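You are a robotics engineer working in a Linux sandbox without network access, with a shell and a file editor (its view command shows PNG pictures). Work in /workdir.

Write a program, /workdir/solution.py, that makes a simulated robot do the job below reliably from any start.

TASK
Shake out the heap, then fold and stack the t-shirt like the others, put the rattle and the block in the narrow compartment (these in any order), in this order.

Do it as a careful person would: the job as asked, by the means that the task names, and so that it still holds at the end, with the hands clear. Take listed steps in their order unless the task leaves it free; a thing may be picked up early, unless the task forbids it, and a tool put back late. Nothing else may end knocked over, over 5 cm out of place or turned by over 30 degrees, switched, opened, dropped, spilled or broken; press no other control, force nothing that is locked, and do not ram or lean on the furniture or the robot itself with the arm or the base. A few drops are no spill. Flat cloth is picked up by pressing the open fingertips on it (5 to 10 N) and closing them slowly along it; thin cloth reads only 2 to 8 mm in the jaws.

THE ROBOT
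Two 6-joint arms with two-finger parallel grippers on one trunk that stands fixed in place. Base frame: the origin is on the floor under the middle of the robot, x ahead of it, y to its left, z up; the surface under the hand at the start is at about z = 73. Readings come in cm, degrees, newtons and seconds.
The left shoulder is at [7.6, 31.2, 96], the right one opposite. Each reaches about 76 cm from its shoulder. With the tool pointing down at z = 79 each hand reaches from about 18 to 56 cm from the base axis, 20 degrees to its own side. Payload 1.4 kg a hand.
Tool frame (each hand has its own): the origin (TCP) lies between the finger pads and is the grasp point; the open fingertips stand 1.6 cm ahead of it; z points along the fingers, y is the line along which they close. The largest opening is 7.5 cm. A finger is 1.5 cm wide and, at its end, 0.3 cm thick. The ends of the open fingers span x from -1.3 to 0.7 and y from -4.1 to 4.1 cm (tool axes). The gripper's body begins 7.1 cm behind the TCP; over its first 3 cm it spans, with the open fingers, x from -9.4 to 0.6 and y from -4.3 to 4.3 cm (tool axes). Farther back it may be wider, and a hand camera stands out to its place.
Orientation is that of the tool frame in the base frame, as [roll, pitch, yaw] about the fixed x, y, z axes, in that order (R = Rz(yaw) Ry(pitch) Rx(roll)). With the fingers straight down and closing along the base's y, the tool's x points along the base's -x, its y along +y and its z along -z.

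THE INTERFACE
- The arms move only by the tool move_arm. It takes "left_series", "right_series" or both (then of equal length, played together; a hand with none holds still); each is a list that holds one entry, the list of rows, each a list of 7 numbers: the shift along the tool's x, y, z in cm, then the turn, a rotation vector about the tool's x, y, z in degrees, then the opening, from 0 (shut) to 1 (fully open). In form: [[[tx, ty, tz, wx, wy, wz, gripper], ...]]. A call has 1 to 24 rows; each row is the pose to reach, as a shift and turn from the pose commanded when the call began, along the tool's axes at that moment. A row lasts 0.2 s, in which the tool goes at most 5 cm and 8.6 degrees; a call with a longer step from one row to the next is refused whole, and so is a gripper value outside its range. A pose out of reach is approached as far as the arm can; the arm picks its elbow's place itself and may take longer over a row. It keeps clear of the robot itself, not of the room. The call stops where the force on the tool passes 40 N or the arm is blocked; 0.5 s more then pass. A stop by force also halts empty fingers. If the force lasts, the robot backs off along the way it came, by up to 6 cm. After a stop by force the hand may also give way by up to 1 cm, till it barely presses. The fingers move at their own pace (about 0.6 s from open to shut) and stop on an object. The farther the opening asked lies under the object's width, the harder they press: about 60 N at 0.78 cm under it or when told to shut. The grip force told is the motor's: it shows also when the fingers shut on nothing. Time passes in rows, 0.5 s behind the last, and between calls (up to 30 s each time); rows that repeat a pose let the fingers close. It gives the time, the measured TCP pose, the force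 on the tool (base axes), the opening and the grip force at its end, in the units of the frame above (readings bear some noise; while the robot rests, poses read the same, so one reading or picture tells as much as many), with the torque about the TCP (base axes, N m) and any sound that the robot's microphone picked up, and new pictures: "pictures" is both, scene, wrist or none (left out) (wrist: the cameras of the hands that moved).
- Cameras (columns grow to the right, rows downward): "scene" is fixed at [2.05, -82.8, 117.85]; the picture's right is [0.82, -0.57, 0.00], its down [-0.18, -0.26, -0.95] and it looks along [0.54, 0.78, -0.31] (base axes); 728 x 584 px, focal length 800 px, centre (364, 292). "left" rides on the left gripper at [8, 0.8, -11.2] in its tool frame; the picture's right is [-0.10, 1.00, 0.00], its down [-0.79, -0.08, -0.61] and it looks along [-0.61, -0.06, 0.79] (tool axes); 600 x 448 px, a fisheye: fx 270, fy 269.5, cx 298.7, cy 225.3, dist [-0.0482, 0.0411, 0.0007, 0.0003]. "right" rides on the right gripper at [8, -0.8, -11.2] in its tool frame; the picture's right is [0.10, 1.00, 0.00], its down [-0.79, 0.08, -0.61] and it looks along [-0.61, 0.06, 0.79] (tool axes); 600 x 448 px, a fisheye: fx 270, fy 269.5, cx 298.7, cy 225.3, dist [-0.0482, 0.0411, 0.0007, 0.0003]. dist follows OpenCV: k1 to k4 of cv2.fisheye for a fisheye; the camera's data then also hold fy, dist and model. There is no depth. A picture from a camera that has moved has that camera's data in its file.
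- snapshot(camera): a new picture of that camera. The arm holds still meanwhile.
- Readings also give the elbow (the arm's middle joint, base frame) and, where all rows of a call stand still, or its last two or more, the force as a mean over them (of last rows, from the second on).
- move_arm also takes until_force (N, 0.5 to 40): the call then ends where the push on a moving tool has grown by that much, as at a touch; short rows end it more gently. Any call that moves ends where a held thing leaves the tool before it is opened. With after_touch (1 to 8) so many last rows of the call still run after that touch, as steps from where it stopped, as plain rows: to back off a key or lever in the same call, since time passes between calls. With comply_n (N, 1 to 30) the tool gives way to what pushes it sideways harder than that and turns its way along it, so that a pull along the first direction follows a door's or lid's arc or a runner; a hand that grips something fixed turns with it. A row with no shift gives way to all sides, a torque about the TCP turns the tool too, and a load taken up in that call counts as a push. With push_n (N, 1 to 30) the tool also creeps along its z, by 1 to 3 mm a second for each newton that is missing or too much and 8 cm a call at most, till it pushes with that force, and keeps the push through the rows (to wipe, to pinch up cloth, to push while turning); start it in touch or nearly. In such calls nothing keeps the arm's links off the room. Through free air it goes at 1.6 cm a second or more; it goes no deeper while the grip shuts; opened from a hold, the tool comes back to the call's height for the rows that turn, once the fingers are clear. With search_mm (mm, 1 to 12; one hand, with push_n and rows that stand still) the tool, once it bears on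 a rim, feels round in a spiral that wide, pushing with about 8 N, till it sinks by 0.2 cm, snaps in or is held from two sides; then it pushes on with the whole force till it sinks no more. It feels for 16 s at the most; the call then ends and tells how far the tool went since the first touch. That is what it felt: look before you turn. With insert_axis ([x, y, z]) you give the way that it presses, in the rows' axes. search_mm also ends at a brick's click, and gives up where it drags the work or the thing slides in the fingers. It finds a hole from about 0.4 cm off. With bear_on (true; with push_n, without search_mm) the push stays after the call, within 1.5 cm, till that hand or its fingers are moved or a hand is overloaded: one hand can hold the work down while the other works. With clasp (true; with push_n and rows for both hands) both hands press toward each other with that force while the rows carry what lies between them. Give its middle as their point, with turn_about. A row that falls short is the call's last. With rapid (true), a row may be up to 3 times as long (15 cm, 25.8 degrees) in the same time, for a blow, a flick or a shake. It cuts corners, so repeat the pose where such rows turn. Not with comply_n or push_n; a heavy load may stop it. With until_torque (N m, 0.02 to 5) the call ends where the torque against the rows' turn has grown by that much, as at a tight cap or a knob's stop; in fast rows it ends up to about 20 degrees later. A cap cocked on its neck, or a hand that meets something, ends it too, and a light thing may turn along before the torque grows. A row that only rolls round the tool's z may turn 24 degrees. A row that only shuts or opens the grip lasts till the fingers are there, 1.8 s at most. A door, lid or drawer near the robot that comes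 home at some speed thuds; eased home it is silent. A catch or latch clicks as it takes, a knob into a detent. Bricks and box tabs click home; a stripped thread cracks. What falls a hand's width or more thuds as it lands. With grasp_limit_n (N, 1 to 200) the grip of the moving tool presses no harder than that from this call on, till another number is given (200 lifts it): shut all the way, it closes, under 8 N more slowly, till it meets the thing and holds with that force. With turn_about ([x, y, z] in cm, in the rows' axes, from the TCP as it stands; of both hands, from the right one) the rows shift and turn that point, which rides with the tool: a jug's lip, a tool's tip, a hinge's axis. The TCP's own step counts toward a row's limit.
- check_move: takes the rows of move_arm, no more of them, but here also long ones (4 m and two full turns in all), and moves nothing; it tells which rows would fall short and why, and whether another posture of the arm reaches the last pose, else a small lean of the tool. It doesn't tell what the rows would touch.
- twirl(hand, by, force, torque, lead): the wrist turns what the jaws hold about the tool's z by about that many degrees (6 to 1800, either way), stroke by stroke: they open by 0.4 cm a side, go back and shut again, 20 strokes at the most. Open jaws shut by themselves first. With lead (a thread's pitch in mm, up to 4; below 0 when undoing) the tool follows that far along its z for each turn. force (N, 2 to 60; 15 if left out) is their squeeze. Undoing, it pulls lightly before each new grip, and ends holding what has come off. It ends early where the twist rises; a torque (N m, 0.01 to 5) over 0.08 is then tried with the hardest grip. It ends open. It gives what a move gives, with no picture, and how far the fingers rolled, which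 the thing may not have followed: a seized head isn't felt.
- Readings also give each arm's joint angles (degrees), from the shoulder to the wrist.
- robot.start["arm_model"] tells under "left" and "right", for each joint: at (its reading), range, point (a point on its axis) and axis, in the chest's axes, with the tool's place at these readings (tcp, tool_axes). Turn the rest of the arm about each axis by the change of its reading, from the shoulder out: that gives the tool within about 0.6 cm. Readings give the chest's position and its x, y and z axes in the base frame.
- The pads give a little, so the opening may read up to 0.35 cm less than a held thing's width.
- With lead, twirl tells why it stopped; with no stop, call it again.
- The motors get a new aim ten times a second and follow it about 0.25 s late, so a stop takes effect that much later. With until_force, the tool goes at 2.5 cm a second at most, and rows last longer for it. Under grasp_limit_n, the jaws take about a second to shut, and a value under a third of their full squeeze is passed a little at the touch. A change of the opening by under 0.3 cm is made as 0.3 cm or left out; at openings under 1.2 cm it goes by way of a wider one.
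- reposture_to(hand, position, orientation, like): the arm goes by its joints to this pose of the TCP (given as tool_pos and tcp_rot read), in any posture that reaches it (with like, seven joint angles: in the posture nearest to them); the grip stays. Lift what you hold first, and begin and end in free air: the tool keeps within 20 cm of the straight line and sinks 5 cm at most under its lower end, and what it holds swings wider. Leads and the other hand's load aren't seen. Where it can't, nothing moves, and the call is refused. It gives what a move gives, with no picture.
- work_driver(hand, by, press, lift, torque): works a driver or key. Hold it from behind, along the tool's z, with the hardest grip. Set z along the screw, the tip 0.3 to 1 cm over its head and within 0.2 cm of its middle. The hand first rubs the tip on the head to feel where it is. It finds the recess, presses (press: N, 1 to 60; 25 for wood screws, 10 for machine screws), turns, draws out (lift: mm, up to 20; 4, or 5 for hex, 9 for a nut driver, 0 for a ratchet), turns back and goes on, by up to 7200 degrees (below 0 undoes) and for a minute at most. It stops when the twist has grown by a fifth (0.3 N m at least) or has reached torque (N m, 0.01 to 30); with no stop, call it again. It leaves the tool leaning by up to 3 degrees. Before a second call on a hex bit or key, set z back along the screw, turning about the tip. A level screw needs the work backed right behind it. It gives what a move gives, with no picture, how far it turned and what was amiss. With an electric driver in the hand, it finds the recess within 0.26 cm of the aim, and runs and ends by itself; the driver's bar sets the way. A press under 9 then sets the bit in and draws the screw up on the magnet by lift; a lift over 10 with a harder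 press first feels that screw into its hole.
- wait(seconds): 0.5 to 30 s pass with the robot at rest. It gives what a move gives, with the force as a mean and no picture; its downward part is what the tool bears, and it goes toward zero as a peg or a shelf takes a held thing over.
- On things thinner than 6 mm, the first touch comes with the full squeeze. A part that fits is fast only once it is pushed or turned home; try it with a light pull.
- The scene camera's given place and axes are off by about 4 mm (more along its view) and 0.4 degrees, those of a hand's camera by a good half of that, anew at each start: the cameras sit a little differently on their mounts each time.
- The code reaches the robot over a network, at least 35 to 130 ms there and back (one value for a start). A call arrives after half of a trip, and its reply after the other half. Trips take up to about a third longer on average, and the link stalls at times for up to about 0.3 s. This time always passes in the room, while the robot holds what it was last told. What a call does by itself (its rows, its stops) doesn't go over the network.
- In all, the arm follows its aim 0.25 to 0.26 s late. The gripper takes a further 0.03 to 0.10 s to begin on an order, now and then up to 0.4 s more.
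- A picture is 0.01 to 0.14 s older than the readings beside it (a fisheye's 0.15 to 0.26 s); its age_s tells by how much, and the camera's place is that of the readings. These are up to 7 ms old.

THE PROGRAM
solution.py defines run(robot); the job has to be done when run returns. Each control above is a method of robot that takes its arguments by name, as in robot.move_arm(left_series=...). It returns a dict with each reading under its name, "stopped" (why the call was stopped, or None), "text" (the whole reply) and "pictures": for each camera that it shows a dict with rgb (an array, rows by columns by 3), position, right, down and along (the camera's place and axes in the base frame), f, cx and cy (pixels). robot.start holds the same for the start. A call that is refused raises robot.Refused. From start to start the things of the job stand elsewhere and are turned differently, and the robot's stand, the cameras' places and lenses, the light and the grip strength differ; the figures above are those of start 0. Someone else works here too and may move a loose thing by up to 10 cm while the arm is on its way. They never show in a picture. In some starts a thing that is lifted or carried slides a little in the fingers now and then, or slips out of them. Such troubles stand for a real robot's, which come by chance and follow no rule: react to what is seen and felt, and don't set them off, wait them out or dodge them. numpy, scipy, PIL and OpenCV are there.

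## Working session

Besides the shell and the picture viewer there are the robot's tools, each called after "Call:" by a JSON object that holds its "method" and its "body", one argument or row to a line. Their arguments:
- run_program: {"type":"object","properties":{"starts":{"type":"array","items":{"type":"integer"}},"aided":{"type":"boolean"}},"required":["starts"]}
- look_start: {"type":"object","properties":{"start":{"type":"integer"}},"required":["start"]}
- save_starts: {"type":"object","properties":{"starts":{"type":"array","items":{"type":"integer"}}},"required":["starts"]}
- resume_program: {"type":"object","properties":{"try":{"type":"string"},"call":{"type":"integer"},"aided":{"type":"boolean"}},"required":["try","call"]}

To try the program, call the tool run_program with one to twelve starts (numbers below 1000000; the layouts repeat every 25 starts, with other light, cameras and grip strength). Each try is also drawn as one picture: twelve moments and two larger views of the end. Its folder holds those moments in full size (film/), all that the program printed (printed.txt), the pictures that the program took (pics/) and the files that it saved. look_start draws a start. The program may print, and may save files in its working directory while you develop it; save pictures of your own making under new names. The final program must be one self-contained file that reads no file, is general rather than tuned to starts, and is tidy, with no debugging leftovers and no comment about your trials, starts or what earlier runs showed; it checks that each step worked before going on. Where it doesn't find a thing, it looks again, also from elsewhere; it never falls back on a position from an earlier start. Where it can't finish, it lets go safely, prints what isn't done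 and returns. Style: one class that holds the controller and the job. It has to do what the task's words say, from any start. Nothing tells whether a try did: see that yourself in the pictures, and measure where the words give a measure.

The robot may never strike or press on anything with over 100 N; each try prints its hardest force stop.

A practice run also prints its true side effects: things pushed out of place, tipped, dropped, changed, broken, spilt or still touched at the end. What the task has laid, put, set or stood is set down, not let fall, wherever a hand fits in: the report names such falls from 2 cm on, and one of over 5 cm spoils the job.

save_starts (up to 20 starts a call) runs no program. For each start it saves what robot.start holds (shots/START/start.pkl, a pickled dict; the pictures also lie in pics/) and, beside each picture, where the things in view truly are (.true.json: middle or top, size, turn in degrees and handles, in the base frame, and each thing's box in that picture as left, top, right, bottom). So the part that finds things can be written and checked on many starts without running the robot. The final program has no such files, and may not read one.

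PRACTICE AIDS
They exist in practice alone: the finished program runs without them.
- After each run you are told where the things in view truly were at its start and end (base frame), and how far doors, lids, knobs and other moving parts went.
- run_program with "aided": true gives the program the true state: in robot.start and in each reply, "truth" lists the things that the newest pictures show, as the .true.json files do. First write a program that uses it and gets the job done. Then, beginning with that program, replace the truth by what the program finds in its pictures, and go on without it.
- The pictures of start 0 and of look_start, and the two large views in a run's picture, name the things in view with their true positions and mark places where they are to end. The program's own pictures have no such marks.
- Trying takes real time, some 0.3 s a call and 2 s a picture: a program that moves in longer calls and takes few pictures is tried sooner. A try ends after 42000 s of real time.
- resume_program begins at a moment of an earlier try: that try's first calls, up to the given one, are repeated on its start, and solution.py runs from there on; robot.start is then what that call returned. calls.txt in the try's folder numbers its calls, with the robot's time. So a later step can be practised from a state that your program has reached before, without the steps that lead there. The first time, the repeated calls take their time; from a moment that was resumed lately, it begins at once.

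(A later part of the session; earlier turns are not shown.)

```bash
cd /workdir/dev; sed -n 1,400p s/p3.py
```

```text
    # ---- Planning ----

    @staticmethod
    def spare_reach(hand, points, closing=None, limit=74.0):
        """How much farther or nearer points could lie: for carrying, or for a pinch that closes along a direction."""
        out = at(points - ROOT[hand], 0)
        if closing is not None:
            limit = 52 + 15.5 * np.minimum(np.abs((unit(out) * left_of(closing)).sum(-1)) + 0.2, 1)
        return np.min([limit - length(out), length(out) - 19, outside(points, *BEAM_OUTLINE) - 7], 0)

    def plan_tray(self, bundle):
        """Where the tray has to stand for both hands to reach its pile, and how strained that is."""
        shifts = np.stack(combinations(np.arange(-24, 45, 1.5), np.arange(-24, 49, 1.5), [0]), 1)
        tray = self.tray[0] + shifts, toward(max(azimuth(self.tray[1]), min(azimuth(bundle[1]) - 45, -10)))
        rim = corners(*tray, TRAY_SIZE)
        margins = [self.spare_reach(hand, spot(tray, -6.2 * SIDE[hand], PILE_IN_TRAY + ahead), limit=limit)
                   for hand in HANDS for ahead, limit in ((11.5, 74.5), (-5, 72))]
        margins += [58 - length(spot(tray, TOYS["rattle"].place, COMPARTMENT_IN_TRAY) - ROOT["right"]),
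                    outside(spot(tray, 0, PILE_IN_TRAY), *BEAM_OUTLINE) - 14,
                    5 - outside(rim, *self.table, TABLE_SIZE).max(0), self.from_wall(rim).min(0),
                    outside(rim, *bundle, PILE_SIZE).min(0) - 2.5,
                    outside(corners(*bundle, PILE_SIZE)[:, None], *tray, TRAY_SIZE).min(0) - 2.5]
        cost = strain(margins) + 0.01 * length(shifts)
        return cost.min(), (tray[0][cost.argmin()], tray[1])

    def plan_shirt(self):
        """Where to lay the shirt: the middle of its hem and the direction of its collar."""
        right, ahead, angle = combinations(np.arange(-36, 25, 1.5), np.arange(-8, 7, 1.0), range(110, 261, 5))
        along = toward(angle)
        shirt = spot(self.table, right, ahead, 0) - 19 * along, along
        edge = spot(shirt, *SHIRT.T[..., None])
        margins = [1.5 - outside(edge, *self.table, TABLE_SIZE).max(0), self.from_wall(edge).min(0) - 2.5,
                   self.from_wall(spot(shirt, 0, -4)) - 2,
                   -outside(spot(shirt, 0, 39), *self.table, TABLE_SIZE),
                   outside(edge, *BEAM_OUTLINE).min(0) - 3,
                   self.spare_reach("left", spot(shirt, 3, 6), limit=70),
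                   self.spare_reach("right", spot(shirt, 16, 30), limit=71),
                   (220 - angle + azimuth(spot(shirt, -6, 18) - ROOT["right"])) / 4]
        for hand in HANDS:
            side = SIDE[hand]
            cuff = 23 * side - 1.6
            margins += [self.spare_reach(hand, spot(shirt, cuff, -1), limit=78),
                        self.from_wall(spot(shirt, cuff, -1)),
                        self.spare_reach(hand, spot(shirt, cuff, 25), limit=70),
                        self.spare_reach(hand, spot(shirt, 6 * side, 3.3), limit=70.5)]
            margins += [self.spare_reach(hand, spot(shirt, 6 * side + x, y), along) for x, y in ((0, 18), (-2, 36))]
            margins += [np.max([self.spare_reach(either, spot(shirt, x * side, y), left_of(along)) for either in HANDS], 0)
                        for x, y in ((21, 27), (14, 4.5))]
        moving_tray = np.minimum(strain([outside(edge, *self.tray, TRAY_SIZE).min(0) - 4]), 1)
        cost = strain(margins) + moving_tray + 0.004 * np.abs(angle - 180)
        best = np.argsort(cost)[:60]
        cost = cost[best] + [self.plan_tray((shirt[0][i] + 9.5 * along[i], along[i]))[0] for i in best]
        return shirt[0][best[cost.argmin()]], along[best[cost.argmin()]]

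    def plan_aside(self, shirt):
        """The nearest place along the table at which the tray leaves the fingers room around the shirt."""
        tray = self.tray[0] - np.outer([0, *range(5, 26)], left_of(self.table[1])), self.tray[1]
        gap = outside(spot(shirt, *SHIRT.T[..., None]), *tray, TRAY_SIZE).min(0)
        enough = (gap > 8) | (gap[0] > 5) | (outside(tray[0], *self.table, TABLE_SIZE) > -14) | (gap == gap[-1])
        return tray[0][enough.argmax()], tray[1]

    # ---- The shirt ----

    def lower(self, goals):
        """Come down on the table from above, till the fingertips press with a few newtons."""
        rows = {}
        for hand, (tip, _) in goals.items():
            out = at(tip - ROOT[hand], 0)
            beyond = min(2.7, 0.047 * length(out)) * (UP + 0.6 * unit(out))
            tips = at(tip, TABLE_Z + 0.2) + np.r_[np.outer([4, 1.8, 0.9, 0.4, 0], UP), -np.outer([0.25, 0.7, 1], beyond)]
            readings = self.room(hand, tips, np.array([self.pose(hand)[1]] * len(tips)))[0]
            rows[hand] = [(ROOT[hand] + tip, rot) for tip, rot in map(forward, readings)]
        self.send(rows)
        for hand in goals:
            if self.reading[hand + "_force"][2] > 22:
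                self.send({hand: [rows[hand][-3]]})

    def pinch_poses(self, grips, opening, lean):
        """Poses for grips, and their cost. A grip is (point, way inward, closing azimuth, slack).

        With a way of unit length the inner fingertip comes down on the point; with a short one the jaws' middle does.
        """
        outward = {hand: -grip[1] * opening * JAWS / 2 for hand, grip in grips.items()}
        rots, cost = self.choose({hand: self.level(at(point, TABLE_Z + 0.2), closing, slack, lean, outward[hand])
                                  for hand, (point, _, closing, slack) in grips.items()})
        return {hand: (grips[hand][0] + rot[:, 1] * (rot[:, 1] @ outward[hand]), rot) for hand, rot in rots.items()}, cost

    def pinch(self, grips, opening, lean, least=0.14):
        """Pinch cloth, and again farther in where the jaws hold less than they should. Returns the hands' poses."""
        goals, cost = self.pinch_poses(grips, opening, lean)
        if cost > NO_ROOM:
            raise RuntimeError("the shirt is out of reach")
        self.opening.update(dict.fromkeys(grips, opening))
        self.reach({hand: (at(tip, TABLE_Z + 7.5), rot) for hand, (tip, rot) in goals.items()})
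        empty = list(grips)
        for again in range(3):
            if again:
                self.opening.update(dict.fromkeys(empty, opening))
                goals.update({hand: (goals[hand][0] + 0.8 * unit(grips[hand][1]), goals[hand][1]) for hand in empty})
                self.trace([{hand: (at(goals[hand][0], TABLE_Z + 5), goals[hand][1]) for hand in empty}])
            self.lower({hand: goals[hand] for hand in empty})
            self.jaws(empty, 0.0)
            empty = [hand for hand in grips if self.width(hand) < least * (1 - again / 5)]
            if not empty:
                return {hand: (at(tip, TABLE_Z + 0.5), rot) for hand, (tip, rot) in goals.items()}
        raise RuntimeError("the cloth could not be pinched")

    def shake(self, hands, swing):
        self.send({hand: [(self.aim[hand][0] + k * swing, self.aim[hand][1]) for k in (1, -1, 1, -1, 0)]
                   for hand in hands}, rapid=True)

    def release(self, ways, opening):
        """Open the jaws and draw each hand out of the cloth, along its way as far as it can, and then up."""
        self.jaws(ways, opening)
        try:
            self.trace([{hand: (self.pose(hand)[0] + way + unit(way) * more + rise * UP, self.pose(hand)[1])
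                         for hand, way in ways.items()} for more, rise in ((0, 0.8), (2, 3.5), (2, 10))], 3)
        except RuntimeError:
            self.shift(ways, 10 * UP - sum(ways.values()) / len(ways))
        self.shake_off(ways)

    def shake_off(self, hands):
        """Make sure that no cloth clings to the raised fingers."""
        for _ in range(4):
            self.jaws(hands, 0.0)
            hands = [hand for hand in hands if self.width(hand) > 0.05]
            if not hands:
                return
            self.jaws(hands, 0.75)
            self.shake(hands, 6 * UP)
        raise RuntimeError("the cloth clings to a finger")

    def turn_over(self, held, targets, height, tilt):
        """Carry pinched cloth in an arc to its targets, or else back. Returns the direction in which it went."""
        way = unit(at(sum(targets[hand] - held[hand][0] for hand in held), 0))
        try:
            self.trace([{hand: (tip + (targets[hand] - tip) * (1 - np.cos(t)) / 2 + height * np.sin(t) * UP,
                                about(left_of(way) * tilt * t / np.pi) @ rot) for hand, (tip, rot) in held.items()}
                        for t in np.linspace(0, np.pi, 9)[1:]], 2.8)
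        except RuntimeError:
            if max(length(self.measured(hand) - targets[hand]) for hand in held) > 3:
                self.trace([{hand: (tip + rise * UP, rot) for hand, (tip, rot) in held.items()} for rise in (4, 1)], 2.8)
                raise
        return way

    def pass_over(self, grip, pull):
        """With the right hand, draw a piece of the shirt toward the left one, which can't reach it."""
        tip, rot = self.pinch({"right": grip}, 0.45, 10)["right"]
        self.trace([{"right": (tip + pull * t + 1.2 * UP, rot)} for t in (0.2, 1)], 2.5)
        self.release({"right": 1.5 * unit(pull)}, 0.4)

    def heap_grips(self):
        """Grips on the two tips that stick out farthest from the heap toward either hand."""
        cloth = self.see_cloth(ring(at(self.heap, 75), 16), 74, ["right"])
        angles = np.arange(-60, 61, 2)
        ways = toward(azimuth(self.table[1]) + 108 + angles)
        way = ways[np.argmax(np.ptp(cloth @ ways.T, axis=0) - (angles / 35) ** 2)]
        left, right = farthest(cloth, way), farthest(cloth, -way)
        way = unit(left - right)
        cuff = cloth[length(cloth - left - 1.7 * left_of(way)) < 3].mean(0) - 0.5 * way
        inward = -toward(azimuth(way) + 22)
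        return {"left": (cuff, inward, azimuth(inward), 90),
                "right": (right + 1.75 * way - 0.45 * left_of(way), 0.1 * way, azimuth(way) + 80, 45)}

    def pick_heap(self):
        """Take the heap by both sleeves, after passing the left one over if the left hand can't reach it."""
        for _ in range(3):
            grips = self.heap_grips()
            cuff, inward, _, _ = grips["left"]
            if length(cuff - ROOT["left"]) < 65:
                break
            pull = unit(unit(at(ROOT["left"] - cuff, 0)) - 0.5 * inward) * (length(cuff - ROOT["left"]) - 59)
            self.pass_over(grips["left"], pull)
            self.heap = self.heap + pull / 2
        held = self.pinch(grips, 0.55, 15, 0.17)
        self.heap = None
        return held

    def pick_sleeves(self, shirt):
        """Take a badly laid shirt by its outermost ends, to shake it out once more."""
        cloth, grips = self.see_shirt(shirt), {}
        for hand in HANDS:
            out = spot((0, shirt[1]), 0.97 * SIDE[hand], 0.26, 0)
            grips[hand] = cloth[length(cloth - farthest(cloth, out)) < 3.7].mean(0), -out, azimuth(out), 90
        return self.pinch(grips, 0.55, 15)

    def shake_out(self, held, shirt):
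        """Hold the shirt up by its sleeves, shake it, and lay it down from the hem to the shoulders."""
        span, middle = held["left"][0] - held["right"][0], (held["left"][0] + held["right"][0]) / 2
        across = -left_of(shirt[1])
        swivel = wrap(azimuth(across) - azimuth(span))
        rots = {hand: tool(azimuth(rot[:, 1]) - 98 + swivel, 10) for hand, (_, rot) in held.items()}

        def station(half, ahead, z, *more):
            tips = {hand: self.within_reach(hand, spot(shirt, half * SIDE[hand] - 1.6, ahead, z)) for hand in HANDS}
            best, _ = self.choose({hand: self.bent(hand, [tips[hand] + shift for shift in (0, *more)], rots[hand], across)
                                   for hand in HANDS})
            return {hand: (tips[hand], best[hand]) for hand in HANDS}

        rise = [{hand: (at(middle + (spot(shirt, 0, 21) - middle) * t, z)
                        + SIDE[hand] * max(half, length(span) / 2) * toward(azimuth(span) + swivel * t),
                        turn("z", swivel * t) @ held[hand][1]) for hand in HANDS}
                for t, z, half in ((0, 84, 0), (0.3, 97, 13.5), (0.7, 105, 16))]
        self.trace(rise + [station(max(19, length(span) / 2), 21, 109), station(23, 21, 109, 4 * shirt[1], -4 * shirt[1])])
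        half = length(self.measured("left") - self.measured("right")) / 2
        self.shake(HANDS, 4 * shirt[1])
        self.trace([station(half, *place) for place in ((-3, 103.5), (-2.3, 99), (1.5, 90.7), (15.5, 77), (24.5, 74))], 3.5)
        if min(map(self.width, HANDS)) < 0.05:
            raise RuntimeError("a sleeve slipped out of the fingers")
        self.release({hand: 0.3 * SIDE[hand] * across for hand in HANDS}, 0.5)

    def see_shirt(self, shirt, z=73.5):
        return self.see_cloth(spot(shirt, *SHIRT.T), z)

    @staticmethod
    def align(cloth, frame, levels):
        """A frame moved to the cloth's rear end, and midway between its sides as they run at these levels."""
        for _ in range(2):
            x, y = within(frame, cloth)
            rear = np.percentile(y[np.abs(x - np.median(x)) < 8], 0.7)
            levels = [level for level in levels if np.any(np.abs(y - rear - level) < 0.5)]
            middles = [np.percentile(x[np.abs(y - rear - level) < 0.5], [0, 100]).mean() for level in levels]
            slope = np.clip(np.polyfit(levels, middles, 1)[0], -0.12, 0.12)
            offset = np.median(middles - slope * np.array(levels))
            frame = spot(frame, offset, rear, 0), unit(frame[1] - left_of(frame[1]) * slope)
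        return frame

    def brush(self, shirt, strokes, deeper):
        """Hold the shirt down near its hem with the left hand, and sweep its flaps open with the right, just above it."""
        yaw, lean = combinations(range(-120, 121, 10), range(18, 47, 4))
        cost = 0.3 * np.abs(yaw) + np.abs(lean - 42)
        hold = spot(shirt, 3, 5.5, TABLE_Z + 0.2)
        points = {"left": nearer(hold, ROOT["left"], 66.5), "right": spot(shirt, *strokes[0].start, strokes[0].z)}
        if length(points["left"] - hold) > 4.5:
            raise RuntimeError("the shirt lies out of the left hand's reach")
        rots, _ = self.choose({hand: ([point, point + 6 * UP], tool(azimuth(shirt[1]) + 100 * SIDE[hand] + yaw, lean), cost)
                               for hand, point in points.items()})
        self.opening = dict.fromkeys(HANDS, 0.0)
        self.reach({hand: (points[hand] + 6 * UP, rots[hand]) for hand in HANDS})
        self.lower({"left": (points["left"], rots["left"])})
        with suppress(RuntimeError):
            for stroke in strokes:
                stations = [{"right": (spot(shirt, *place, stroke.z - deeper + rise), rots["right"])}
                            for place, rises in ((stroke.start, (5, 0.8, 0)), (stroke.end, (0, 6))) for rise in rises]
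                self.trace(stations[:2], 3.5)
                self.trace(stations[2:], 2.5)
        self.trace([{"right": (spot(shirt, *place, TABLE_Z + 8), rots["right"])} for place in (strokes[-1].end, (-8, 27))])
        self.shift(["left"], 9 * UP)

    def covers(self, cloth, shirt, places, slack=0.5):
        """Whether there is cloth at these places of the shirt's frame, as far as they lie on the table."""
        points = spot(shirt, *np.transpose(places))
        return all(length(cloth - point).min() < slack for point in points[outside(points, *self.table, TABLE_SIZE) < -1])

    def smooth(self, shirt):
        """Stroke the laid shirt toward its collar and its sleeves till it lies open. Returns its frame."""
        cloth, strokes = self.see_shirt(shirt), STROKES[:3]
        if not self.covers(cloth, shirt, [(8, 8), (-8, 8), (8, 18), (-8, 18)]):
            raise RuntimeError("the shirt did not fall open")
        shirt = self.align(cloth, shirt, range(3, 15))
        for deeper, slack in ((0, 0.5), (0.15, 2), (0.25, 3.5)):
            self.brush(shirt, strokes, deeper)
            cloth = self.see_shirt(shirt)
            shirt = self.align(cloth, shirt, range(3, 19))
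            if not self.covers(cloth, shirt, [(11, 3), (-11, 3), (11, 16), (-11, 16)]):
                break
            strokes = [stroke for stroke in STROKES if not self.covers(cloth, shirt, stroke.opens, slack)]
            if not strokes:
                return shirt
        raise RuntimeError("the shirt does not lie open")

    def spread(self, shirt):
        """Shake the shirt out and lay it flat. Returns its frame."""
        self.shake_out(self.pick_sleeves(shirt) if self.heap is None else self.pick_heap(), shirt)
        return self.smooth(shirt)

    def fold_edge(self, point, inward, target, opening, height):
        """Fold an edge of the shirt over, with the hand that gets at it best."""
        grip = point, inward, azimuth(inward), 30
        hand = min(HANDS, key=lambda hand: self.pinch_poses({hand: grip}, opening, 10)[1] + abs(length(target - ROOT[hand]) - 40))
        way = self.turn_over(self.pinch({hand: grip}, opening, 10), {hand: target}, height, 48)
        self.release({hand: way * (1 + height / 6)}, 0.3)

    @staticmethod
    def face_collar(cloth, shirt):
        """The shirt's frame, turned toward the notch of its collar if the outline shows that."""
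        x, y = within(shirt, cloth)
        places, span = np.arange(-4, 4.1, 0.25), np.arange(-6, 6.1, 0.25)
        top = np.array([[np.max(y[np.abs(x - place - step) < 0.2], initial=0) for step in span] for place in places])
        (slopes, _), misfit = np.polyfit(span, (top - np.interp(np.abs(span), *COLLAR_OUTLINE.T)).T, 1, full=True)[:2]
        best = misfit.argmin()
        offset = places[best] if misfit[best] < 0.08 * len(span) and abs(slopes[best]) < 0.25 else -1
        return shirt[0], unit(36 * shirt[1] - offset * left_of(shirt[1]))

    def fold_sleeve(self, shirt, cloth, side):
        """Carry a sleeve across the chest, which folds that side of the shirt in."""
        out = spot((0, shirt[1]), 0.97 * side, -0.26, 0)
        chest = (np.abs(within(shirt, cloth)[1] - 27) < 2) & (outside(cloth, *self.table, TABLE_SIZE) < -1.5)
        point = farthest(cloth[chest], out, 2) - 2.6 * out
        x, y = within(shirt, point)
        crease, slant, z = (8.8, 2.8, 75.8) if side > 0 else (-8.6, 2.3, 75.2)
        self.fold_edge(point, -out, spot(shirt, 2 * crease - x, y + slant, z), 0.5, 0.7 * (abs(x) - 8))

    def fold_hem(self, strip, cloth, side):
        """Fold in a corner of the hem that has not come over with the sleeve."""
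        x, y = within(strip, cloth)
        edge, out = np.max(side * x[y < 13]), -side * left_of(strip[1])
        level = max(4.5, y[(y < 13) & (side * x > min(8.3, edge - 1.5))].mean())
        point = farthest(cloth[np.abs(y - level) < 0.7], out) - 3.2 * out
        travel = np.interp(edge, [9, 10.5, 11.7, 13.5], [4, 4.9, 6.3, 7.2])
        self.fold_edge(point, -out, at(point - travel * out, 74.6), 0.7, 3.5)

    def fold_sides(self, shirt):
        """Fold in the sleeves, then the sides near the hem, till a straight strip is left. Returns its points."""
        for step in range(8):
            cloth = self.see_shirt(shirt, 73.8)
            x, y = within(shirt, cloth)
            if np.ptp(y) < 31 or abs(y.min()) > 6:
                raise RuntimeError("the shirt is crumpled")
            chest = x[np.abs(y - 26) < 3]
            sleeves = [side for side in (-1, 1) if np.max(side * chest) > 14]
            widths = {side: np.percentile(side * (x[y < y.min() + 13] - chest.mean()), 99.7) for side in (1, -1)}
            wider, slack = max(widths, key=widths.get), 0.8 * max(0, step - 3)
            if sleeves:
                self.fold_sleeve(self.face_collar(cloth, shirt), cloth, sleeves[0])
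            elif max(widths[wider] - 10.5, sum(widths.values()) - 17.3) > slack:
                self.fold_hem((spot(shirt, chest.mean(), y.min()), shirt[1]), cloth, wider)
            else:
                return cloth
        raise RuntimeError("the shirt's sides stick out")

    @staticmethod
    def axis(cloth, along):
        """The frame at the rear end of an oblong of cloth, and its length."""
        for _ in range(2):
            y = cloth @ along
            rear, front = cloth[y < y.min() + 7.5].mean(0), cloth[y > y.max() - 7.5].mean(0)
            along = unit(front - rear)
        y = (cloth - rear) @ along
        return (rear + along * y.min(), along), np.ptp(y)

    @staticmethod
    def end_grips(cloth, frame, insets, level, margin, toe):
        """Grips on an oblong's rear corners, a margin inside its sides at this level, turned in by the angle toe."""
        x, y = within(frame, cloth)
        sides, grips = np.percentile(x[np.abs(y - level) < 0.5], [0, 100]) + [margin, -margin], {}
        for hand, side, inset in zip(HANDS, sides, insets):
            closing = azimuth(frame[1]) - toe * SIDE[hand]
            grips[hand] = spot(frame, side, y[np.abs(x - side) < 0.5].min() + inset), toward(closing), closing, 30
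        return grips

    def fold(self, shirt):
        """Fold the sides in and lay the shoulders over onto the hem, so that the collar shows. Returns the bundle's frame."""
        for again in range(3):
            cloth = self.fold_sides(shirt)
            top = self.align(cloth, (shirt[0], -shirt[1]), range(7, 33))
            grips = self.end_grips(cloth, top, (3.8, 3.8), 5.3, 2.2, 20)
            if again == 2 or self.pinch_poses({"left": grips["left"]}, 0.65, 33)[1] < NO_ROOM / 2:
                break
            pull = unit(at(ROOT["left"] - grips["left"][0], 0))
            self.pass_over((grips["left"][0], -pull, azimuth(pull), 90), 4 * pull)
        held = self.pinch(grips, 0.65, 33, 0.19)
        size = within(top, cloth)[1].max()
        x, y = within(top, np.array([held[hand][0] for hand in HANDS]))
        targets = spot(top, 1.02 * x + 0.2, 14.6 + size / 2 - np.maximum(y - y.min() - 1.5, 0), 76.2)
        way = self.turn_over(held, dict(zip(HANDS, targets)), 11, 0)
        self.release(dict.fromkeys(HANDS, 3.3 * way + 0.3 * UP), 0.4)
        return spot(top, 0, size - PILE_SIZE[0] / 2), top[1]

    def see_bundle(self, bundle, z):
        return self.see_cloth(at(corners(*bundle, PILE_SIZE + 6), z), z)

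    def stack(self, bundle, pile):
        """Lift the bundle by the corners of its fold and lay it on the pile, collar first."""
        cloth = self.see_bundle(bundle, 74.5)
        fold, size = self.axis(cloth, bundle[1])
        if abs(size - PILE_SIZE[0]) > 6 or outside(cloth, *self.tray, TRAY_SIZE).min() < -2:
            raise RuntimeError("no folded shirt lies beside the tray")
        held = self.pinch(self.end_grips(cloth, fold, (4.4, 4.7), 3.5, 2.5, 0), 0.9, 33, 0.5)
        hang, across = 15.5, left_of(pile[1])
        sides = {hand: within(fold, self.measured(hand))[0] for hand in HANDS}
        swivel = wrap(azimuth(pile[1]) - azimuth(fold[1]))
        lift = [{hand: (tip + fold[1] * hang * ahead + rise * UP, rot) for hand, (tip, rot) in held.items()}
                for ahead, rise in ((0.07, 0.42 * hang), (0.34, 0.82 * hang), (0.8, hang), (0.5, hang + 9.5))]
        lay = [{hand: self.within_reach(hand, spot(pile, sides[hand] - 0.5, 10.35 - hang * np.cos(t) + np.sin(t) ** 2,
                                                   79 + 0.93 * hang * np.sin(t))) for hand in HANDS}
               for t in np.radians([85, 70, 50, 30, 15, 0])]
        rots, _ = self.choose({hand: self.bent(hand, [lay[-1][hand], lay[-3][hand]], turn("z", swivel) @ held[hand][1], across)
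                               for hand in HANDS})
        start, end = spot(fold, 0, 1.2 + 0.5 * hang), spot(pile, 0, 12)
        carry = [{hand: (spot((start + (end - start) * t, toward(azimuth(fold[1]) + swivel * t)), sides[hand], 0, 83.6 + hang - t),
                         about(t * rotation_vector(rots[hand] @ rot.T)) @ rot) for hand, (_, rot) in held.items()}
                 for t in (0.33, 0.67, 1)]
        self.trace(lift + carry, 3)
        self.trace([{hand: (tips[hand], rots[hand]) for hand in HANDS} for tips in lay], 2.5)
        self.settle(lay[-1])
        self.release({hand: 0.6 * SIDE[hand] * across - 1.8 * pile[1] for hand in HANDS}, 0.45)
        self.stacked = True

    @staticmethod
```

```bash
cd /workdir/dev; sed -n 400,750p s/p3.py
```

```text
    @staticmethod
    def pushes(cloth, edge, again):
        """Start and end points for pushing in what sticks out ahead of an edge of the pile, given as a flat frame."""
        x, y = within(edge, cloth)
        beyond = {place: np.max(y[np.abs(x - place) < 2.6], initial=0) for place in (-7, -2.3, 2.3, 7)}
        return [(spot(edge, place, out + 2, PILE_Z - 0.6), spot(edge, place, 0.2 - 0.6 * again, PILE_Z - 0.6 + 0.5 * again))
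                for place, out in beyond.items() if out > 0.8 and y.max() > 1.2 + 0.15 * again]

    def tuck(self, pushes):
        """Push an edge of the shirt in with the shut fingers of the hand that gets at it best."""
        yaw, lean = combinations(range(0, 360, 15), range(1, 46, 4))
        points = [*pushes[0], *pushes[-1], pushes[-1][0] + 7 * UP, pushes[0][0] + 7 * UP]
        choices = [self.choose({hand: (points, tool(yaw, lean), np.abs(lean - 13) + abs(length(points[0] - ROOT[hand]) - 40))})
                   for hand in HANDS]
        rots, cost = min(choices, key=lambda choice: choice[1])
        if cost < 200:
            [(hand, rot)] = rots.items()
            self.opening[hand] = 0.0
            self.reach({hand: (points[-1], rot)})
            way = [start + (end - start) * t + rise * UP for start, end in pushes
                   for t, rise in ((0, 3), (0, 0.6), (0, 0), (0.8, 0), (1, 0), (0.4, 0.3), (0.2, 3))]
            self.trace([{hand: (tip, rot)} for tip in way + [way[-1] + 4 * UP]], 1.5)

    def square_up(self, pile):
        """Push in the edges of the stacked shirt that stick out over those of the pile."""
        offset = pile[0] - self.tray[0]
        for again in range(4):
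            view = self.find_tray()
            pile = self.tray[0] + offset, pile[1]
            near = outside(GRID, *pile, PILE_SIZE) < 8
            cloth = GRID[morph(self.from_above(view, PILE_Z + 1.2, view.cloth)[0] & near, cv2.MORPH_OPEN, 1)]
            if len(cloth) < 100 * CELLS_PER_CM ** 2:
                raise RuntimeError("the shirt is not on the pile")
            edges = [(pile[0] + out * half, out)
                     for out, half in zip(toward(azimuth(pile[1]) + np.array([-90, 90, 0, 180])), PILE_SIZE[[1, 1, 0, 0]] / 2)]
            todo = [self.pushes(cloth, edge, again) for edge in edges]
            if again == 3 or not any(todo):
                break
            for pushes in filter(None, todo):
                with suppress(*self.troubles):
                    self.attempt(self.tuck, pushes, tries=1)
        if not all(-3 < within(edge, cloth)[1].max() < 2.5 for edge in edges):
            raise RuntimeError("the shirt's edges are off those of the pile")

    # ---- The tray ----

    def find_tray(self):
        """Look at the tray afresh. Returns the view of it."""
        view = self.view_of(at(corners(*self.tray, TRAY_SIZE + 6), RIM_Z), ["right"])
        tray = self.see_tray([view]) or self.see_tray(self.survey())
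        if tray is None:
            raise RuntimeError("the tray is not in view")
        self.tray = tray[0], tray[1] * np.sign(tray[1] @ self.tray[1])
        return view

    def clear_of_beam(self, tray, leeway, swivels=(0,)):
        """A place within leeway of the given one at which the stack stays best clear of the robot's beam."""
        radius, angle, swivel = combinations(np.linspace(0, leeway, 8), range(0, 360, 15), swivels)
        moved = tray[0] + radius[:, None] * toward(angle), toward(azimuth(tray[1]) + swivel)
        stack = perimeter(corners(spot(moved, 0, PILE_IN_TRAY), moved[1], PILE_SIZE), 40)
        shift = self.tray_shift(moved, tray)
        cost = (shift + shift ** 2 / (leeway + 1) + 1e4 * (shift > leeway + 0.01) + 0.15 * np.abs(swivel)
                + 3 * (np.maximum(1 - outside(stack, *BEAM_OUTLINE), 0) ** 2).sum(0)
                + 40 * np.maximum(1.2 - self.from_wall(corners(*moved, TRAY_SIZE)).min(0), 0))
        return moved[0][cost.argmin()], moved[1][cost.argmin()]

    @staticmethod
    def tray_shift(tray, other):
        """How far the tray's middle, or the pile in it, lies from where it does at another place."""
        return np.maximum(*(length(spot(tray, 0, ahead) - spot(other, 0, ahead)) for ahead in (0, PILE_IN_TRAY)))

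    def tray_path(self, start, goal):
        shift, swivel = goal[0] - start[0], wrap(azimuth(goal[1]) - azimuth(start[1]))
        return [self.clear_of_beam((start[0] + shift * t, toward(azimuth(start[1]) + swivel * t)),
                                   length(shift) * t * (1 - t) * 1.5) for t in np.linspace(0, 1, 6)]

    def slide_tray(self, goal):
        """Slide the tray by a side of its rim."""
        shift, swivel = goal[0] - self.tray[0], wrap(azimuth(goal[1]) - azimuth(self.tray[1]))
        path, options = self.tray_path(self.tray, goal), []
        for right, ahead in ((-12.1, 13.5), (12.1, 13.5), (-12.1, 4), (12.1, 4), (-12.1, -7), (12.1, -7)):
            tips = [spot(tray, right, ahead, 74.3) for tray in path]
            points, rots, cost = self.level(tips[0], azimuth(self.tray[1]) + 90, 0, 10)
            cost = cost + self.crowding("right", [tips[-1], tips[-1] + 7 * UP], turn("z", swivel) @ rots)
            rots, cost = self.choose({"right": (points, rots, cost)})
            lever = abs((tips[0] - self.tray[0]) @ left_of(unit(shift)))
            cost += lever + (ahead < 9) * (15 + 100 * self.stacked) + 10 * (right > 0)
            if self.heap is not None:
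                cost += 30 * max(0, 17 - length(tips[0] - self.heap))
            options.append((cost, tips, rots["right"]))
        cost, tips, rot = min(options, key=lambda option: option[0])
        if cost > NO_ROOM:
            raise RuntimeError("the tray is out of reach")
        self.opening["right"] = 0.42
        self.reach({"right": (tips[0] + 9 * UP, rot)})
        self.trace([{"right": (tips[0] + 3 * UP, rot)}], 3)
        self.settle({"right": tips[0] + 3 * UP})
        self.shift(["right"], -3 * UP, step=1.5)
        self.jaws(["right"], 0.0)
        if 0.3 < self.width("right") < 1.5:
            self.tray = None
            try:
                self.trace([{"right": (tip, turn("z", swivel * t) @ rot)} for tip, t in zip(tips[1:], np.arange(1, 6) / 5)], 2)
                self.settle({"right": at(tips[-1], self.measured("right")[2])})
            finally:
                self.tray = goal[0] + at(self.measured("right") - tips[-1], 0), goal[1]
        self.jaws(["right"], 0.33)
        self.shift(["right"], 9 * UP)

    def bring_tray(self, goal, tolerance):
        """Slide the tray till it is seen to stand at the goal. Returns the last view of it."""
        for slides in range(5):
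            if slides:
                self.slide_tray(goal)
            view = self.find_tray()
            if max(length(self.tray[0] - goal[0]), 15 * length(self.tray[1] - goal[1])) < tolerance * (1 + slides / 5):
                return view
        raise RuntimeError("the tray did not get to its place")

    # ---- The toys ----

    def toy_grips(self, name, hand):
        """Fingertip points, rotations and costs of the ways in which a hand can take a toy."""
        middle, along = self.toys[name]
        sides, rolls = ((0, 180), (-20, 0, 20)) if name == "rattle" else ((0, 90, 180, 270), (0,))
        side, off, lean, roll = combinations(sides, range(-40, 41, 10), range(-20, 65, 7), rolls)
        yaw = azimuth(along) + side + off
        rots = about(toward(yaw) * roll[:, None]) @ tool(yaw, lean)
        spans = rots[:, :, 1] * TOYS[name].opening * JAWS / 2
        tips = at(middle + 1.2 * rots[:, :, 2], np.maximum(TOYS[name].grip_z, TABLE_Z + 0.15 + np.abs(spans[:, 2:])))
        cost = (0.5 * np.abs(lean - 10) + off ** 2 / 20 + np.abs(roll)
                + self.crowding(hand, [tips, hover(tips, rots), tips + 8 * UP], rots))
        fingers = middle + np.array([spans, -spans])
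        cost += 60 * np.maximum(1.5 - np.abs(outside(fingers, *self.tray, TRAY_SIZE)).min(0), 0)
        for other in self.toys.keys() - {name}:
            cost += 60 * np.maximum(2 - outside(fingers, *self.toys[other], TOYS[other].size).min(0), 0)
        return tips, rots, cost

    def easiest(self, names):
        return min(names, key=lambda name: min(self.toy_grips(name, hand)[2].min() for hand in HANDS))

    def plan_carry(self, name, hand, places):
        """The best way for a hand to take a toy to one of the places (point, azimuths or None, cost)."""
        tips, rots, cost = self.toy_grips(name, hand)
        best, plans = np.argsort(cost)[:60], []
        for place, angles, extra in places:
            grip, angle, roll = combinations(best, range(0, 360, 20) if angles is None else angles,
                                             (-20, -10, 0, 10, 20) if name == "rattle" else (0,))
            held_along = azimuth(rots[grip][:, :, 1]) - 90
            turns = about(toward(angle) * roll[:, None]) @ turn("z", angle - held_along)
            down, there = place + turns @ (tips[grip] - self.toys[name][0])[..., None] @ [1], turns @ rots[grip]
            total = (cost[grip] + extra + np.abs(roll) + 100 * np.abs(there[:, 2, 1]) ** 2
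                     + self.crowding(hand, [down, down + 10 * UP], there))
            i = total.argmin()
            plans.append((total[i], hand, (tips[grip[i]], rots[grip[i]]), (down[i], there[i]), (place, toward(angle[i]))))
        return min(plans, key=lambda plan: plan[0])

    def search_toys(self, names):
        """Look over the table, stretch by stretch and from other places, till these toys are found."""
        for right in (-13, 13, -40, 40):
            if not set(names) <= self.toys.keys():
                self.toys.update(self.see_toys(self.view_of(ring(spot(self.table, right, 0), 22)), None))
        for sweep in (0, 1):
            if not set(names) <= self.toys.keys():
                self.note_toys(self.survey(sweep))

    def find_toy(self, name):
        """Look for a toy where it was last known to be, and then everywhere."""
        last = self.toys.pop(name, None)
        if last is not None:
            self.toys.update(self.see_toys(self.view_of(ring(last[0], 17)), None))
        self.search_toys([name])
        if name not in self.toys:
            raise RuntimeError(f"the {name} was not found")

    def carry_toy(self, name, places):
        """Pick a toy up and set it down at one of the places."""
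        for _ in range(5):
            cost, hand, (tip, rot), _, _ = min((self.plan_carry(name, hand, places) for hand in HANDS), key=lambda plan: plan[0])
            if cost > NO_ROOM:
                raise RuntimeError(f"the {name} is out of reach")
            self.opening[hand] = 1.0
            self.reach({hand: (hover(tip, rot), rot)})
            seen = self.see_toys(self.look([hand])[0], None).get(name)
            if seen is None or length(seen[0] - self.toys[name][0]) > 3:
                self.find_toy(name)
                continue
            self.toys[name] = seen
            cost, _, (tip, rot), (down, there), result = self.plan_carry(name, hand, places)
            if cost < NO_ROOM and self.take_toy(name, hand, tip, rot):
                break
            self.find_toy(name)
        else:
            raise RuntimeError(f"the {name} could not be picked up")
        self.travel({hand: (at(down, max(81, self.ground(down, 12) + 5)), there)}, 81.5)
        self.toys[name] = result
        self.set_down(hand, down, there)

    def set_down(self, hand, tip, rot):
        """Lower a held toy in small steps till it bears the hand, and let it go."""
        self.trace([{hand: (tip + 4.5 * UP, rot)}], 3)
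        self.settle({hand: tip + 4.5 * UP})
        free = max(0, self.measured(hand)[2] - self.pose(hand)[0][2])
        for drop in (2.7, 0.6, 0.6, 0.5, 0.4):
            self.shift([hand], -drop * UP, step=1.0)
            if self.measured(hand)[2] - self.pose(hand)[0][2] > free + 0.75:
                break
        self.jaws([hand], min(1.0, (self.width(hand) + 1.6) / JAWS))
        self.shift([hand], 2 * UP - 2 * rot[:, 2], 12 * UP - 2 * rot[:, 2], step=3)

    def take_toy(self, name, hand, tip, rot):
        """Grip a toy and lift it. Returns whether it is held."""
        self.opening[hand] = TOYS[name].opening
        near = (tip + hover(tip, rot)) / 2
        self.trace([{hand: (hover(tip, rot), rot)}, {hand: (near, rot)}])
        self.settle({hand: near})
        self.shift([hand], tip - near, step=1.0)
        if self.measured(hand)[2] < tip[2] + 2:
            self.jaws([hand], 0.0)
        held = self.opening[hand] == 0 and abs(self.width(hand) - TOYS[name].width) < 0.6
        if not held:
            self.jaws([hand], TOYS[name].opening)
        self.shift([hand], 8 * UP, step=2)
        return held and self.width(hand) > 0.7

    def free_places(self, name, taken, wanted):
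        """Places for a toy on the bare table, away from its edges and the taken rectangles, and near a point."""
        right, ahead = combinations(range(-52, 53, 2), range(-19, 18, 2))
        points = spot(self.table, right, ahead, MIDDLE_Z[name])
        taken = taken + [(*toy, TOYS[other].size) for other, toy in self.toys.items() if other != name]
        gap = np.min([outside(points, *area) for area in taken + [(*self.tray, TRAY_SIZE), BEAM_OUTLINE]], 0)
        brink = np.minimum(TABLE_SIZE[1] / 2 - np.abs(right), TABLE_SIZE[0] / 2 + ahead)
        places = []
        for hand in HANDS:
            cost = (15 * np.maximum(TOYS[name].size[0] / 2 + 5 - gap, 0) + 0.3 * length(points - wanted)
                    + 3 * np.maximum(np.abs(length(points - ROOT[hand]) - 38) - 12, 0) + 0.4 * np.maximum(16 - brink, 0) ** 2)
            places += [(points[i], None, cost[i]) for i in np.argsort(cost)[:12:4]]
        return places

    def make_room(self, shirt):
        """Set aside the toys that lie where the shirt or the tray will be, and the tray if it is in the way."""
        aside, near = self.plan_aside(shirt), self.plan_tray((spot(shirt, 0, 9.5), shirt[1]))[1]
        taken = [(spot(shirt, 0, 10), shirt[1], (20, 32)), (spot(shirt, 0, 28), shirt[1], (22, 48)),
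                 (self.heap, self.table[1], (22, 24))]
        taken += [(*tray, TRAY_SIZE) for tray in self.tray_path(aside, near)]
        self.search_toys(TOYS)
        names = [name for name, toy in self.toys.items()
                 if min(outside(corners(*toy, TOYS[name].size), *area).min() for area in taken) < 3]
        while names:
            name = self.easiest(names)
            self.carry_toy(name, self.free_places(name, taken, self.toys[name][0]))
            names.remove(name)
        if length(aside[0] - self.tray[0]) > 3:
            self.bring_tray(aside, 2)

    def packed(self, name):
        compartment = spot(self.tray, 0, COMPARTMENT_IN_TRAY), self.tray[1], (7.7, 23.4)
        ends = TOYS[name].size[:2] - 3.5
        return name in self.toys and outside(corners(*self.toys[name], ends), *compartment).max() < -0.5

    def pack_toy(self, name):
        """Put a toy into the compartment, by way of the table between the arms if no hand reaches both."""
        for _ in range(2):
            angles = azimuth(self.tray[1]) + np.array([90, -90] if name == "rattle" else [-30, -15, 0, 15, 30, 165, 180, 195])
            places = [(spot(self.tray, TOYS[name].place, COMPARTMENT_IN_TRAY, MIDDLE_Z[name] + 0.6), angles, 0)]
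            if min(self.plan_carry(name, hand, places)[0] for hand in HANDS) < 130:
                break
            self.carry_toy(name, self.free_places(name, [], ROOT["right"] + 38 * toward(40)))
        self.carry_toy(name, places)
        self.toys.update(self.see_toys(self.find_tray(), None))

    def pack_toys(self):
        self.search_toys(TOYS)
        for _ in TOYS:
            loose = [name for name in self.toys if not self.packed(name)]
            if loose:
                self.pack_toy(self.easiest(loose))
        for name in TOYS:
            if not self.packed(name):
                raise RuntimeError(f"the {name} is not in the compartment")

    # ---- The job ----

    def let_go(self):
        """Set down whatever the hands hold, open them and raise them."""
        holding = {hand: self.pose(hand) for hand in HANDS if self.opening[hand] == 0 and self.width(hand) > 0.01}
        if holding:
            with suppress(*self.troubles):
                self.trace([{hand: (at(tip, min(tip[2], self.ground(tip, 2) + 1.5)), rot)
                             for hand, (tip, rot) in holding.items()}], 2.5)
        for hand in holding:
            with suppress(*self.troubles):
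                self.jaws([hand], min(1.0, (self.width(hand) + 2.5) / JAWS))
        for hand in HANDS:
            with suppress(*self.troubles):
                self.shift([hand], max(0, 82 - self.pose(hand)[0][2]) * UP, step=2.5)
            with suppress(*self.troubles):
                self.ease(hand)
        with suppress(*self.troubles):
            self.shift(HANDS, 7 * UP)

    def attempt(self, step, *arguments, tries=4):
        """Do a step; where it fails, let go and begin it anew."""
        for left in reversed(range(tries)):
            try:
                return step(*arguments)
            except self.troubles as trouble:
                print(f"{step.__name__}: {trouble}")
                self.let_go()
                if not left:
                    raise

    def stack_shirt(self):
        shirt = self.plan_shirt()
        self.attempt(self.make_room, shirt)
        bundle = self.attempt(self.fold, self.attempt(self.spread, shirt, tries=3), tries=3)
        pile = self.see_pile(self.attempt(self.bring_tray, self.plan_tray(bundle)[1], 2))
        self.attempt(self.stack, bundle, pile, tries=3)
        self.attempt(self.square_up, pile, tries=2)

    def fill_compartment(self):
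        self.attempt(self.find_tray, tries=2)
        self.attempt(self.pack_toys, tries=6)

    def return_tray(self):
        goal = self.clear_of_beam(self.home, 3.3, range(-21, 22, 3))
        self.attempt(self.bring_tray, goal, min(1.3, 4 - self.tray_shift(goal, self.home)), tries=2)

    def work(self):
        """Do the job part by part, and tell what is left undone."""
        try:
            self.attempt(self.take_stock, tries=2)
        except self.troubles as trouble:
            print(f"Not done: the whole job ({trouble}).")
            return
        for part, what in ((self.stack_shirt, "folding and stacking the shirt neatly"),
                           (self.fill_compartment, "putting the toys in the compartment"),
                           (self.return_tray, "putting the tray back")):
            try:
                part()
            except self.troubles as trouble:
                print(f"Not done: {what} ({trouble}).")
                self.let_go()


def run(robot):
    GiftPacker(robot).work()
```

```bash
cd /workdir/dev; cat lg.py | head -80; cat sq.py | head -60; cat t50.py
```

```text
import sys,pickle,glob,os
exec(compile(''.join(open(f'/workdir/dev/s/p{i}.py').read() for i in (1,2,3)),'sol','exec'))
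np.set_printoptions(precision=1,suppress=True,linewidth=220,legacy='1.25')
def starts(run,arg='all'): return [p.split('start')[1] for p in sorted([os.path.dirname(p) for p in glob.glob(f'/workdir/runs/{run}_start*/log2.pkl')],key=lambda p:int(p.split('start')[1].split('_')[0])%25)] if arg=='all' else arg.split(',')
class Log:
    def __init__(s,run,start):
        s.E=[];f=open(f'/workdir/runs/{run}_start{start}/log2.pkl','rb');s.name=start
        try:
            while 1: s.E.append(pickle.load(f))
        except Exception: pass
        for e in s.E:
            if e['kind']=='align' and 'fold' in e['stage']: e.update(kind='axis',out=(e['out'],38.8))
        s.M={e['n']:e for e in s.E if e['kind']=='move'};s.g=GiftPacker(SimpleNamespace(start=s.E[0]['r'],Refused=KeyError))
    def at(s,n):
        e=s.M[n];g=s.g;g.__dict__.update({k:(dict(v) if isinstance(v,dict) else v) for k,v in e['state'].items()});g.reading=e['r'];g.aim=dict(s.M.get(n+1,e)['aim']);return g
    def pic(s,n,c): p=s.M[n]['r']['pictures'][c];return dict(p,rgb=cv2.imdecode(p['rgb'],1))
    def hands(s,n): return [h for h in HANDS if h+'_series' in s.M[n]['kw']]
    def view(s,n,h=None): h=h or s.hands(n)[0];return s.at(n).interpret(h,s.pic(n,h))
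    def find(s,*words): return [n for n,e in s.M.items() if all(any(x in e['stage'] for x in w.split('|')) for w in words)]
    def truth(s,n,name):
        for k in list(range(n,0,-1))+list(range(n,len(s.M))):
            T=[t for t in s.M[k]['r'].get('truth') or [] if name in t['name']]
            if T: return max(T,key=lambda t:t.get('centre',[0,0,0])[2])
    def rec(s,kind): return [e for e in s.E if e['kind']==kind]
    def top(s,n,frame,z,half,W,h=None):
        h=h or s.hands(n)[0];g=s.at(n);p=s.pic(n,h);eye,ax=g.camera(SimpleNamespace(hand=h,joints=g.joints(h,True)));u=(np.arange(W)-W/2)*2*half/W
        im=cv2.remap(p['rgb'],to_pixels(p,(spot(frame,u[None],-u[:,None],z)-eye)@ax.T),None,cv2.INTER_CUBIC).astype(float)
        im=np.clip(im*150/max(30,np.median(im)),0,255).astype(np.uint8);cv2.putText(im,f'{s.name}:{n}{h[0]}',(2,14),0,.5,(255,0,0),1)
        return im,lambda X:tuple(int(W/2+k*v*W/2/half) for k,v in zip((1,-1),within(frame,X)))
def sheet(rows):
    n=max(map(len,rows));z=0*next(r[0] for r in rows if r);cv2.imwrite('/tmp/v.png',np.vstack([np.hstack(r+[z]*(n-len(r))) for r in rows])[...,::-1])
def grid(ims,c): sheet([ims[i:i+c] for i in range(0,len(ims),c)])
"""sq.py RUN starts: the looks of square_up and the last look at the tray"""
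from lg import *
ims=[];W=190
for s in starts(*sys.argv[1:3]):
    L=Log(sys.argv[1],s);u=lambda a:[n for n in a if n+1 not in a];ns=u(L.find('look','square_up'))
    if not ns: continue
    P=L.rec('see_pile')[-1];t0=L.M[P['n']+1]['state']['tray'];off=within(t0,P['out'][0]);da=azimuth(P['out'][1])-azimuth(t0[1]);row=[];txt=[]
    for n in (ns if len(ns)<5 else ns[:3]+ns[-1:])+u(L.find('look','find_tray'))[-1:]:
        t=[e for e in L.rec('see_tray') if e['n']==n][0]['out'];fr=(spot(t,*off),toward(azimuth(t[1])+da))
        im,px=L.top(n,fr,78.6,15,W);cv2.polylines(im,[np.array([px(p) for p in corners(*fr,PILE_SIZE)])],True,(255,255,0),1);row.append(im)
        v=L.view(n);c=GRID[morph(L.g.from_above(v,78.6,v.cloth)[0]&(outside(GRID,*fr,PILE_SIZE)<8),cv2.MORPH_OPEN,1)]
        if len(c): x,y=within(fr,c);txt.append('L%+.1f R%+.1f F%+.1f C%+.1f'%(-x.min()-9,x.max()-9,-y.min()-9.95,y.max()-9.95))
    print(s,' | '.join(txt));ims+=row[:-1]+[0*row[0]]*(5-len(row))+row[-1:]
grid(ims,10)
from lg import *
for a in sys.argv[1:]:
    run,s,n=a.split(':');L=Log(run,s);n=int(n);print(a)
    for k in range(n-2,n+14):
        e=L.M[k];g=L.at(k);h=L.hands(k)[-1] if len(L.hands(k))==1 else h0 if k>n-2 else 'right';h0=h;t=[t for t in e['r'].get('truth') or [] if t['name']=='rattle']
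        if e['stage'][-1] in('travel',) : continue
        print('  ',k,'/'.join(e['stage'][-2:]),g.measured(h),'w',g.width(h),'F',round(e['r'][h+'_force'][2]),*[(t['centre'],t['yaw']) for t in t])
```

```bash
cd /workdir/dev; cat wrap.py; cat build.sh; ls ../runs/033_start145; cat ../runs/033_start145/printed.txt | head -30
```

```text
import os, pickle, sys, time, traceback
def _stage():
    f = sys._getframe(); n = []
    while f:
        if hasattr(GiftPacker, f.f_code.co_name) and not f.f_code.co_name.startswith("_"): n.append(f.f_code.co_name)
        f = f.f_back
    return [x for x in n[::-1] if x not in ("run", "send", "drive", "trace", "attempt", "work", "stack_shirt", "spread", "fill_compartment")]
class _Spy:
    def __init__(s, robot): s.robot = robot; s.start = robot.start; s.Refused = robot.Refused; s.file = open("log2.pkl", "wb"); s.n = 0; s.t0 = time.time()
    def put(s, **e): pickle.dump(dict(e, n=s.n, stage=_stage()), s.file); s.file.flush()
    def move_arm(s, **kw):
        st = _stage(); own = "pictures" in kw
        if not own and st:
            if st[-1] in ("shake_out", "shake", "stack", "turn_over"): kw["pictures"] = "both"
            elif st[-1] == "lower" or st[-2:] in (["pinch", "jaws"], ["take_toy", "jaws"], ["carry_toy", "jaws"], ["slide_tray", "jaws"]): kw["pictures"] = "wrist"
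        r = s.robot.move_arm(**kw); s.n += 1; q = {k: v for k, v in r.items() if k != "text"}; g = s.g
        q["pictures"] = {c: dict(p, rgb=cv2.imencode(".png" if own else ".jpg", p["rgb"])[1]) for c, p in (r.get("pictures") or {}).items()}
        s.put(kind="move", kw=kw, r=q, aim=dict(g.aim), wall=time.time() - s.t0, cpu=time.process_time(),
              state=dict(table=g.table, tray=g.tray, toys=dict(g.toys), joint_error=dict(g.joint_error), root=dict(g.root), stacked=g.stacked))
        return r
def _watch(name):
    f = getattr(GiftPacker, name); static = isinstance(GiftPacker.__dict__[name], staticmethod)
    def small(x):
        if isinstance(x, np.ndarray) and x.size > 200 or isinstance(x, SimpleNamespace): return None
        return [small(y) for y in x] if isinstance(x, (tuple, list)) else x
    def _w(self, *a, **k):
        out = f(*a, **k) if static else f(self, *a, **k)
        self.robot.put(kind=name, args=small(a), out=small(out)); return out
    _w.__name__ = name; setattr(GiftPacker, name, _w)
def run(robot):
    for n in "plan_shirt face_collar align axis pinch turn_over see_pile see_tray heap_grips take_toy stack slide_tray carry_toy".split():
        if hasattr(GiftPacker, n): _watch(n)
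    spy = _Spy(robot); spy.put(kind="start", r=robot.start); g = spy.g = GiftPacker(spy)
    _variant(g, robot)
    try:
        g.work()
    except Exception:
        tb = traceback.format_exc(); spy.put(kind="error", text=tb); print("EXC", tb[-400:])
cd /workdir/dev; cat s/p1.py s/p2.py s/p3.py $@ > ../solution.py; python -m py_compile ../solution.py && wc -l ../solution.py
calls.txt
film
film.png
log2.pkl
pics
printed.txt
solution.py
make_room: a move was stopped: stopped in row 1 (right hand): the force on the tool passed its limit at 40 N (the readings are from after the stop); the commanded pose is now the measured one
```

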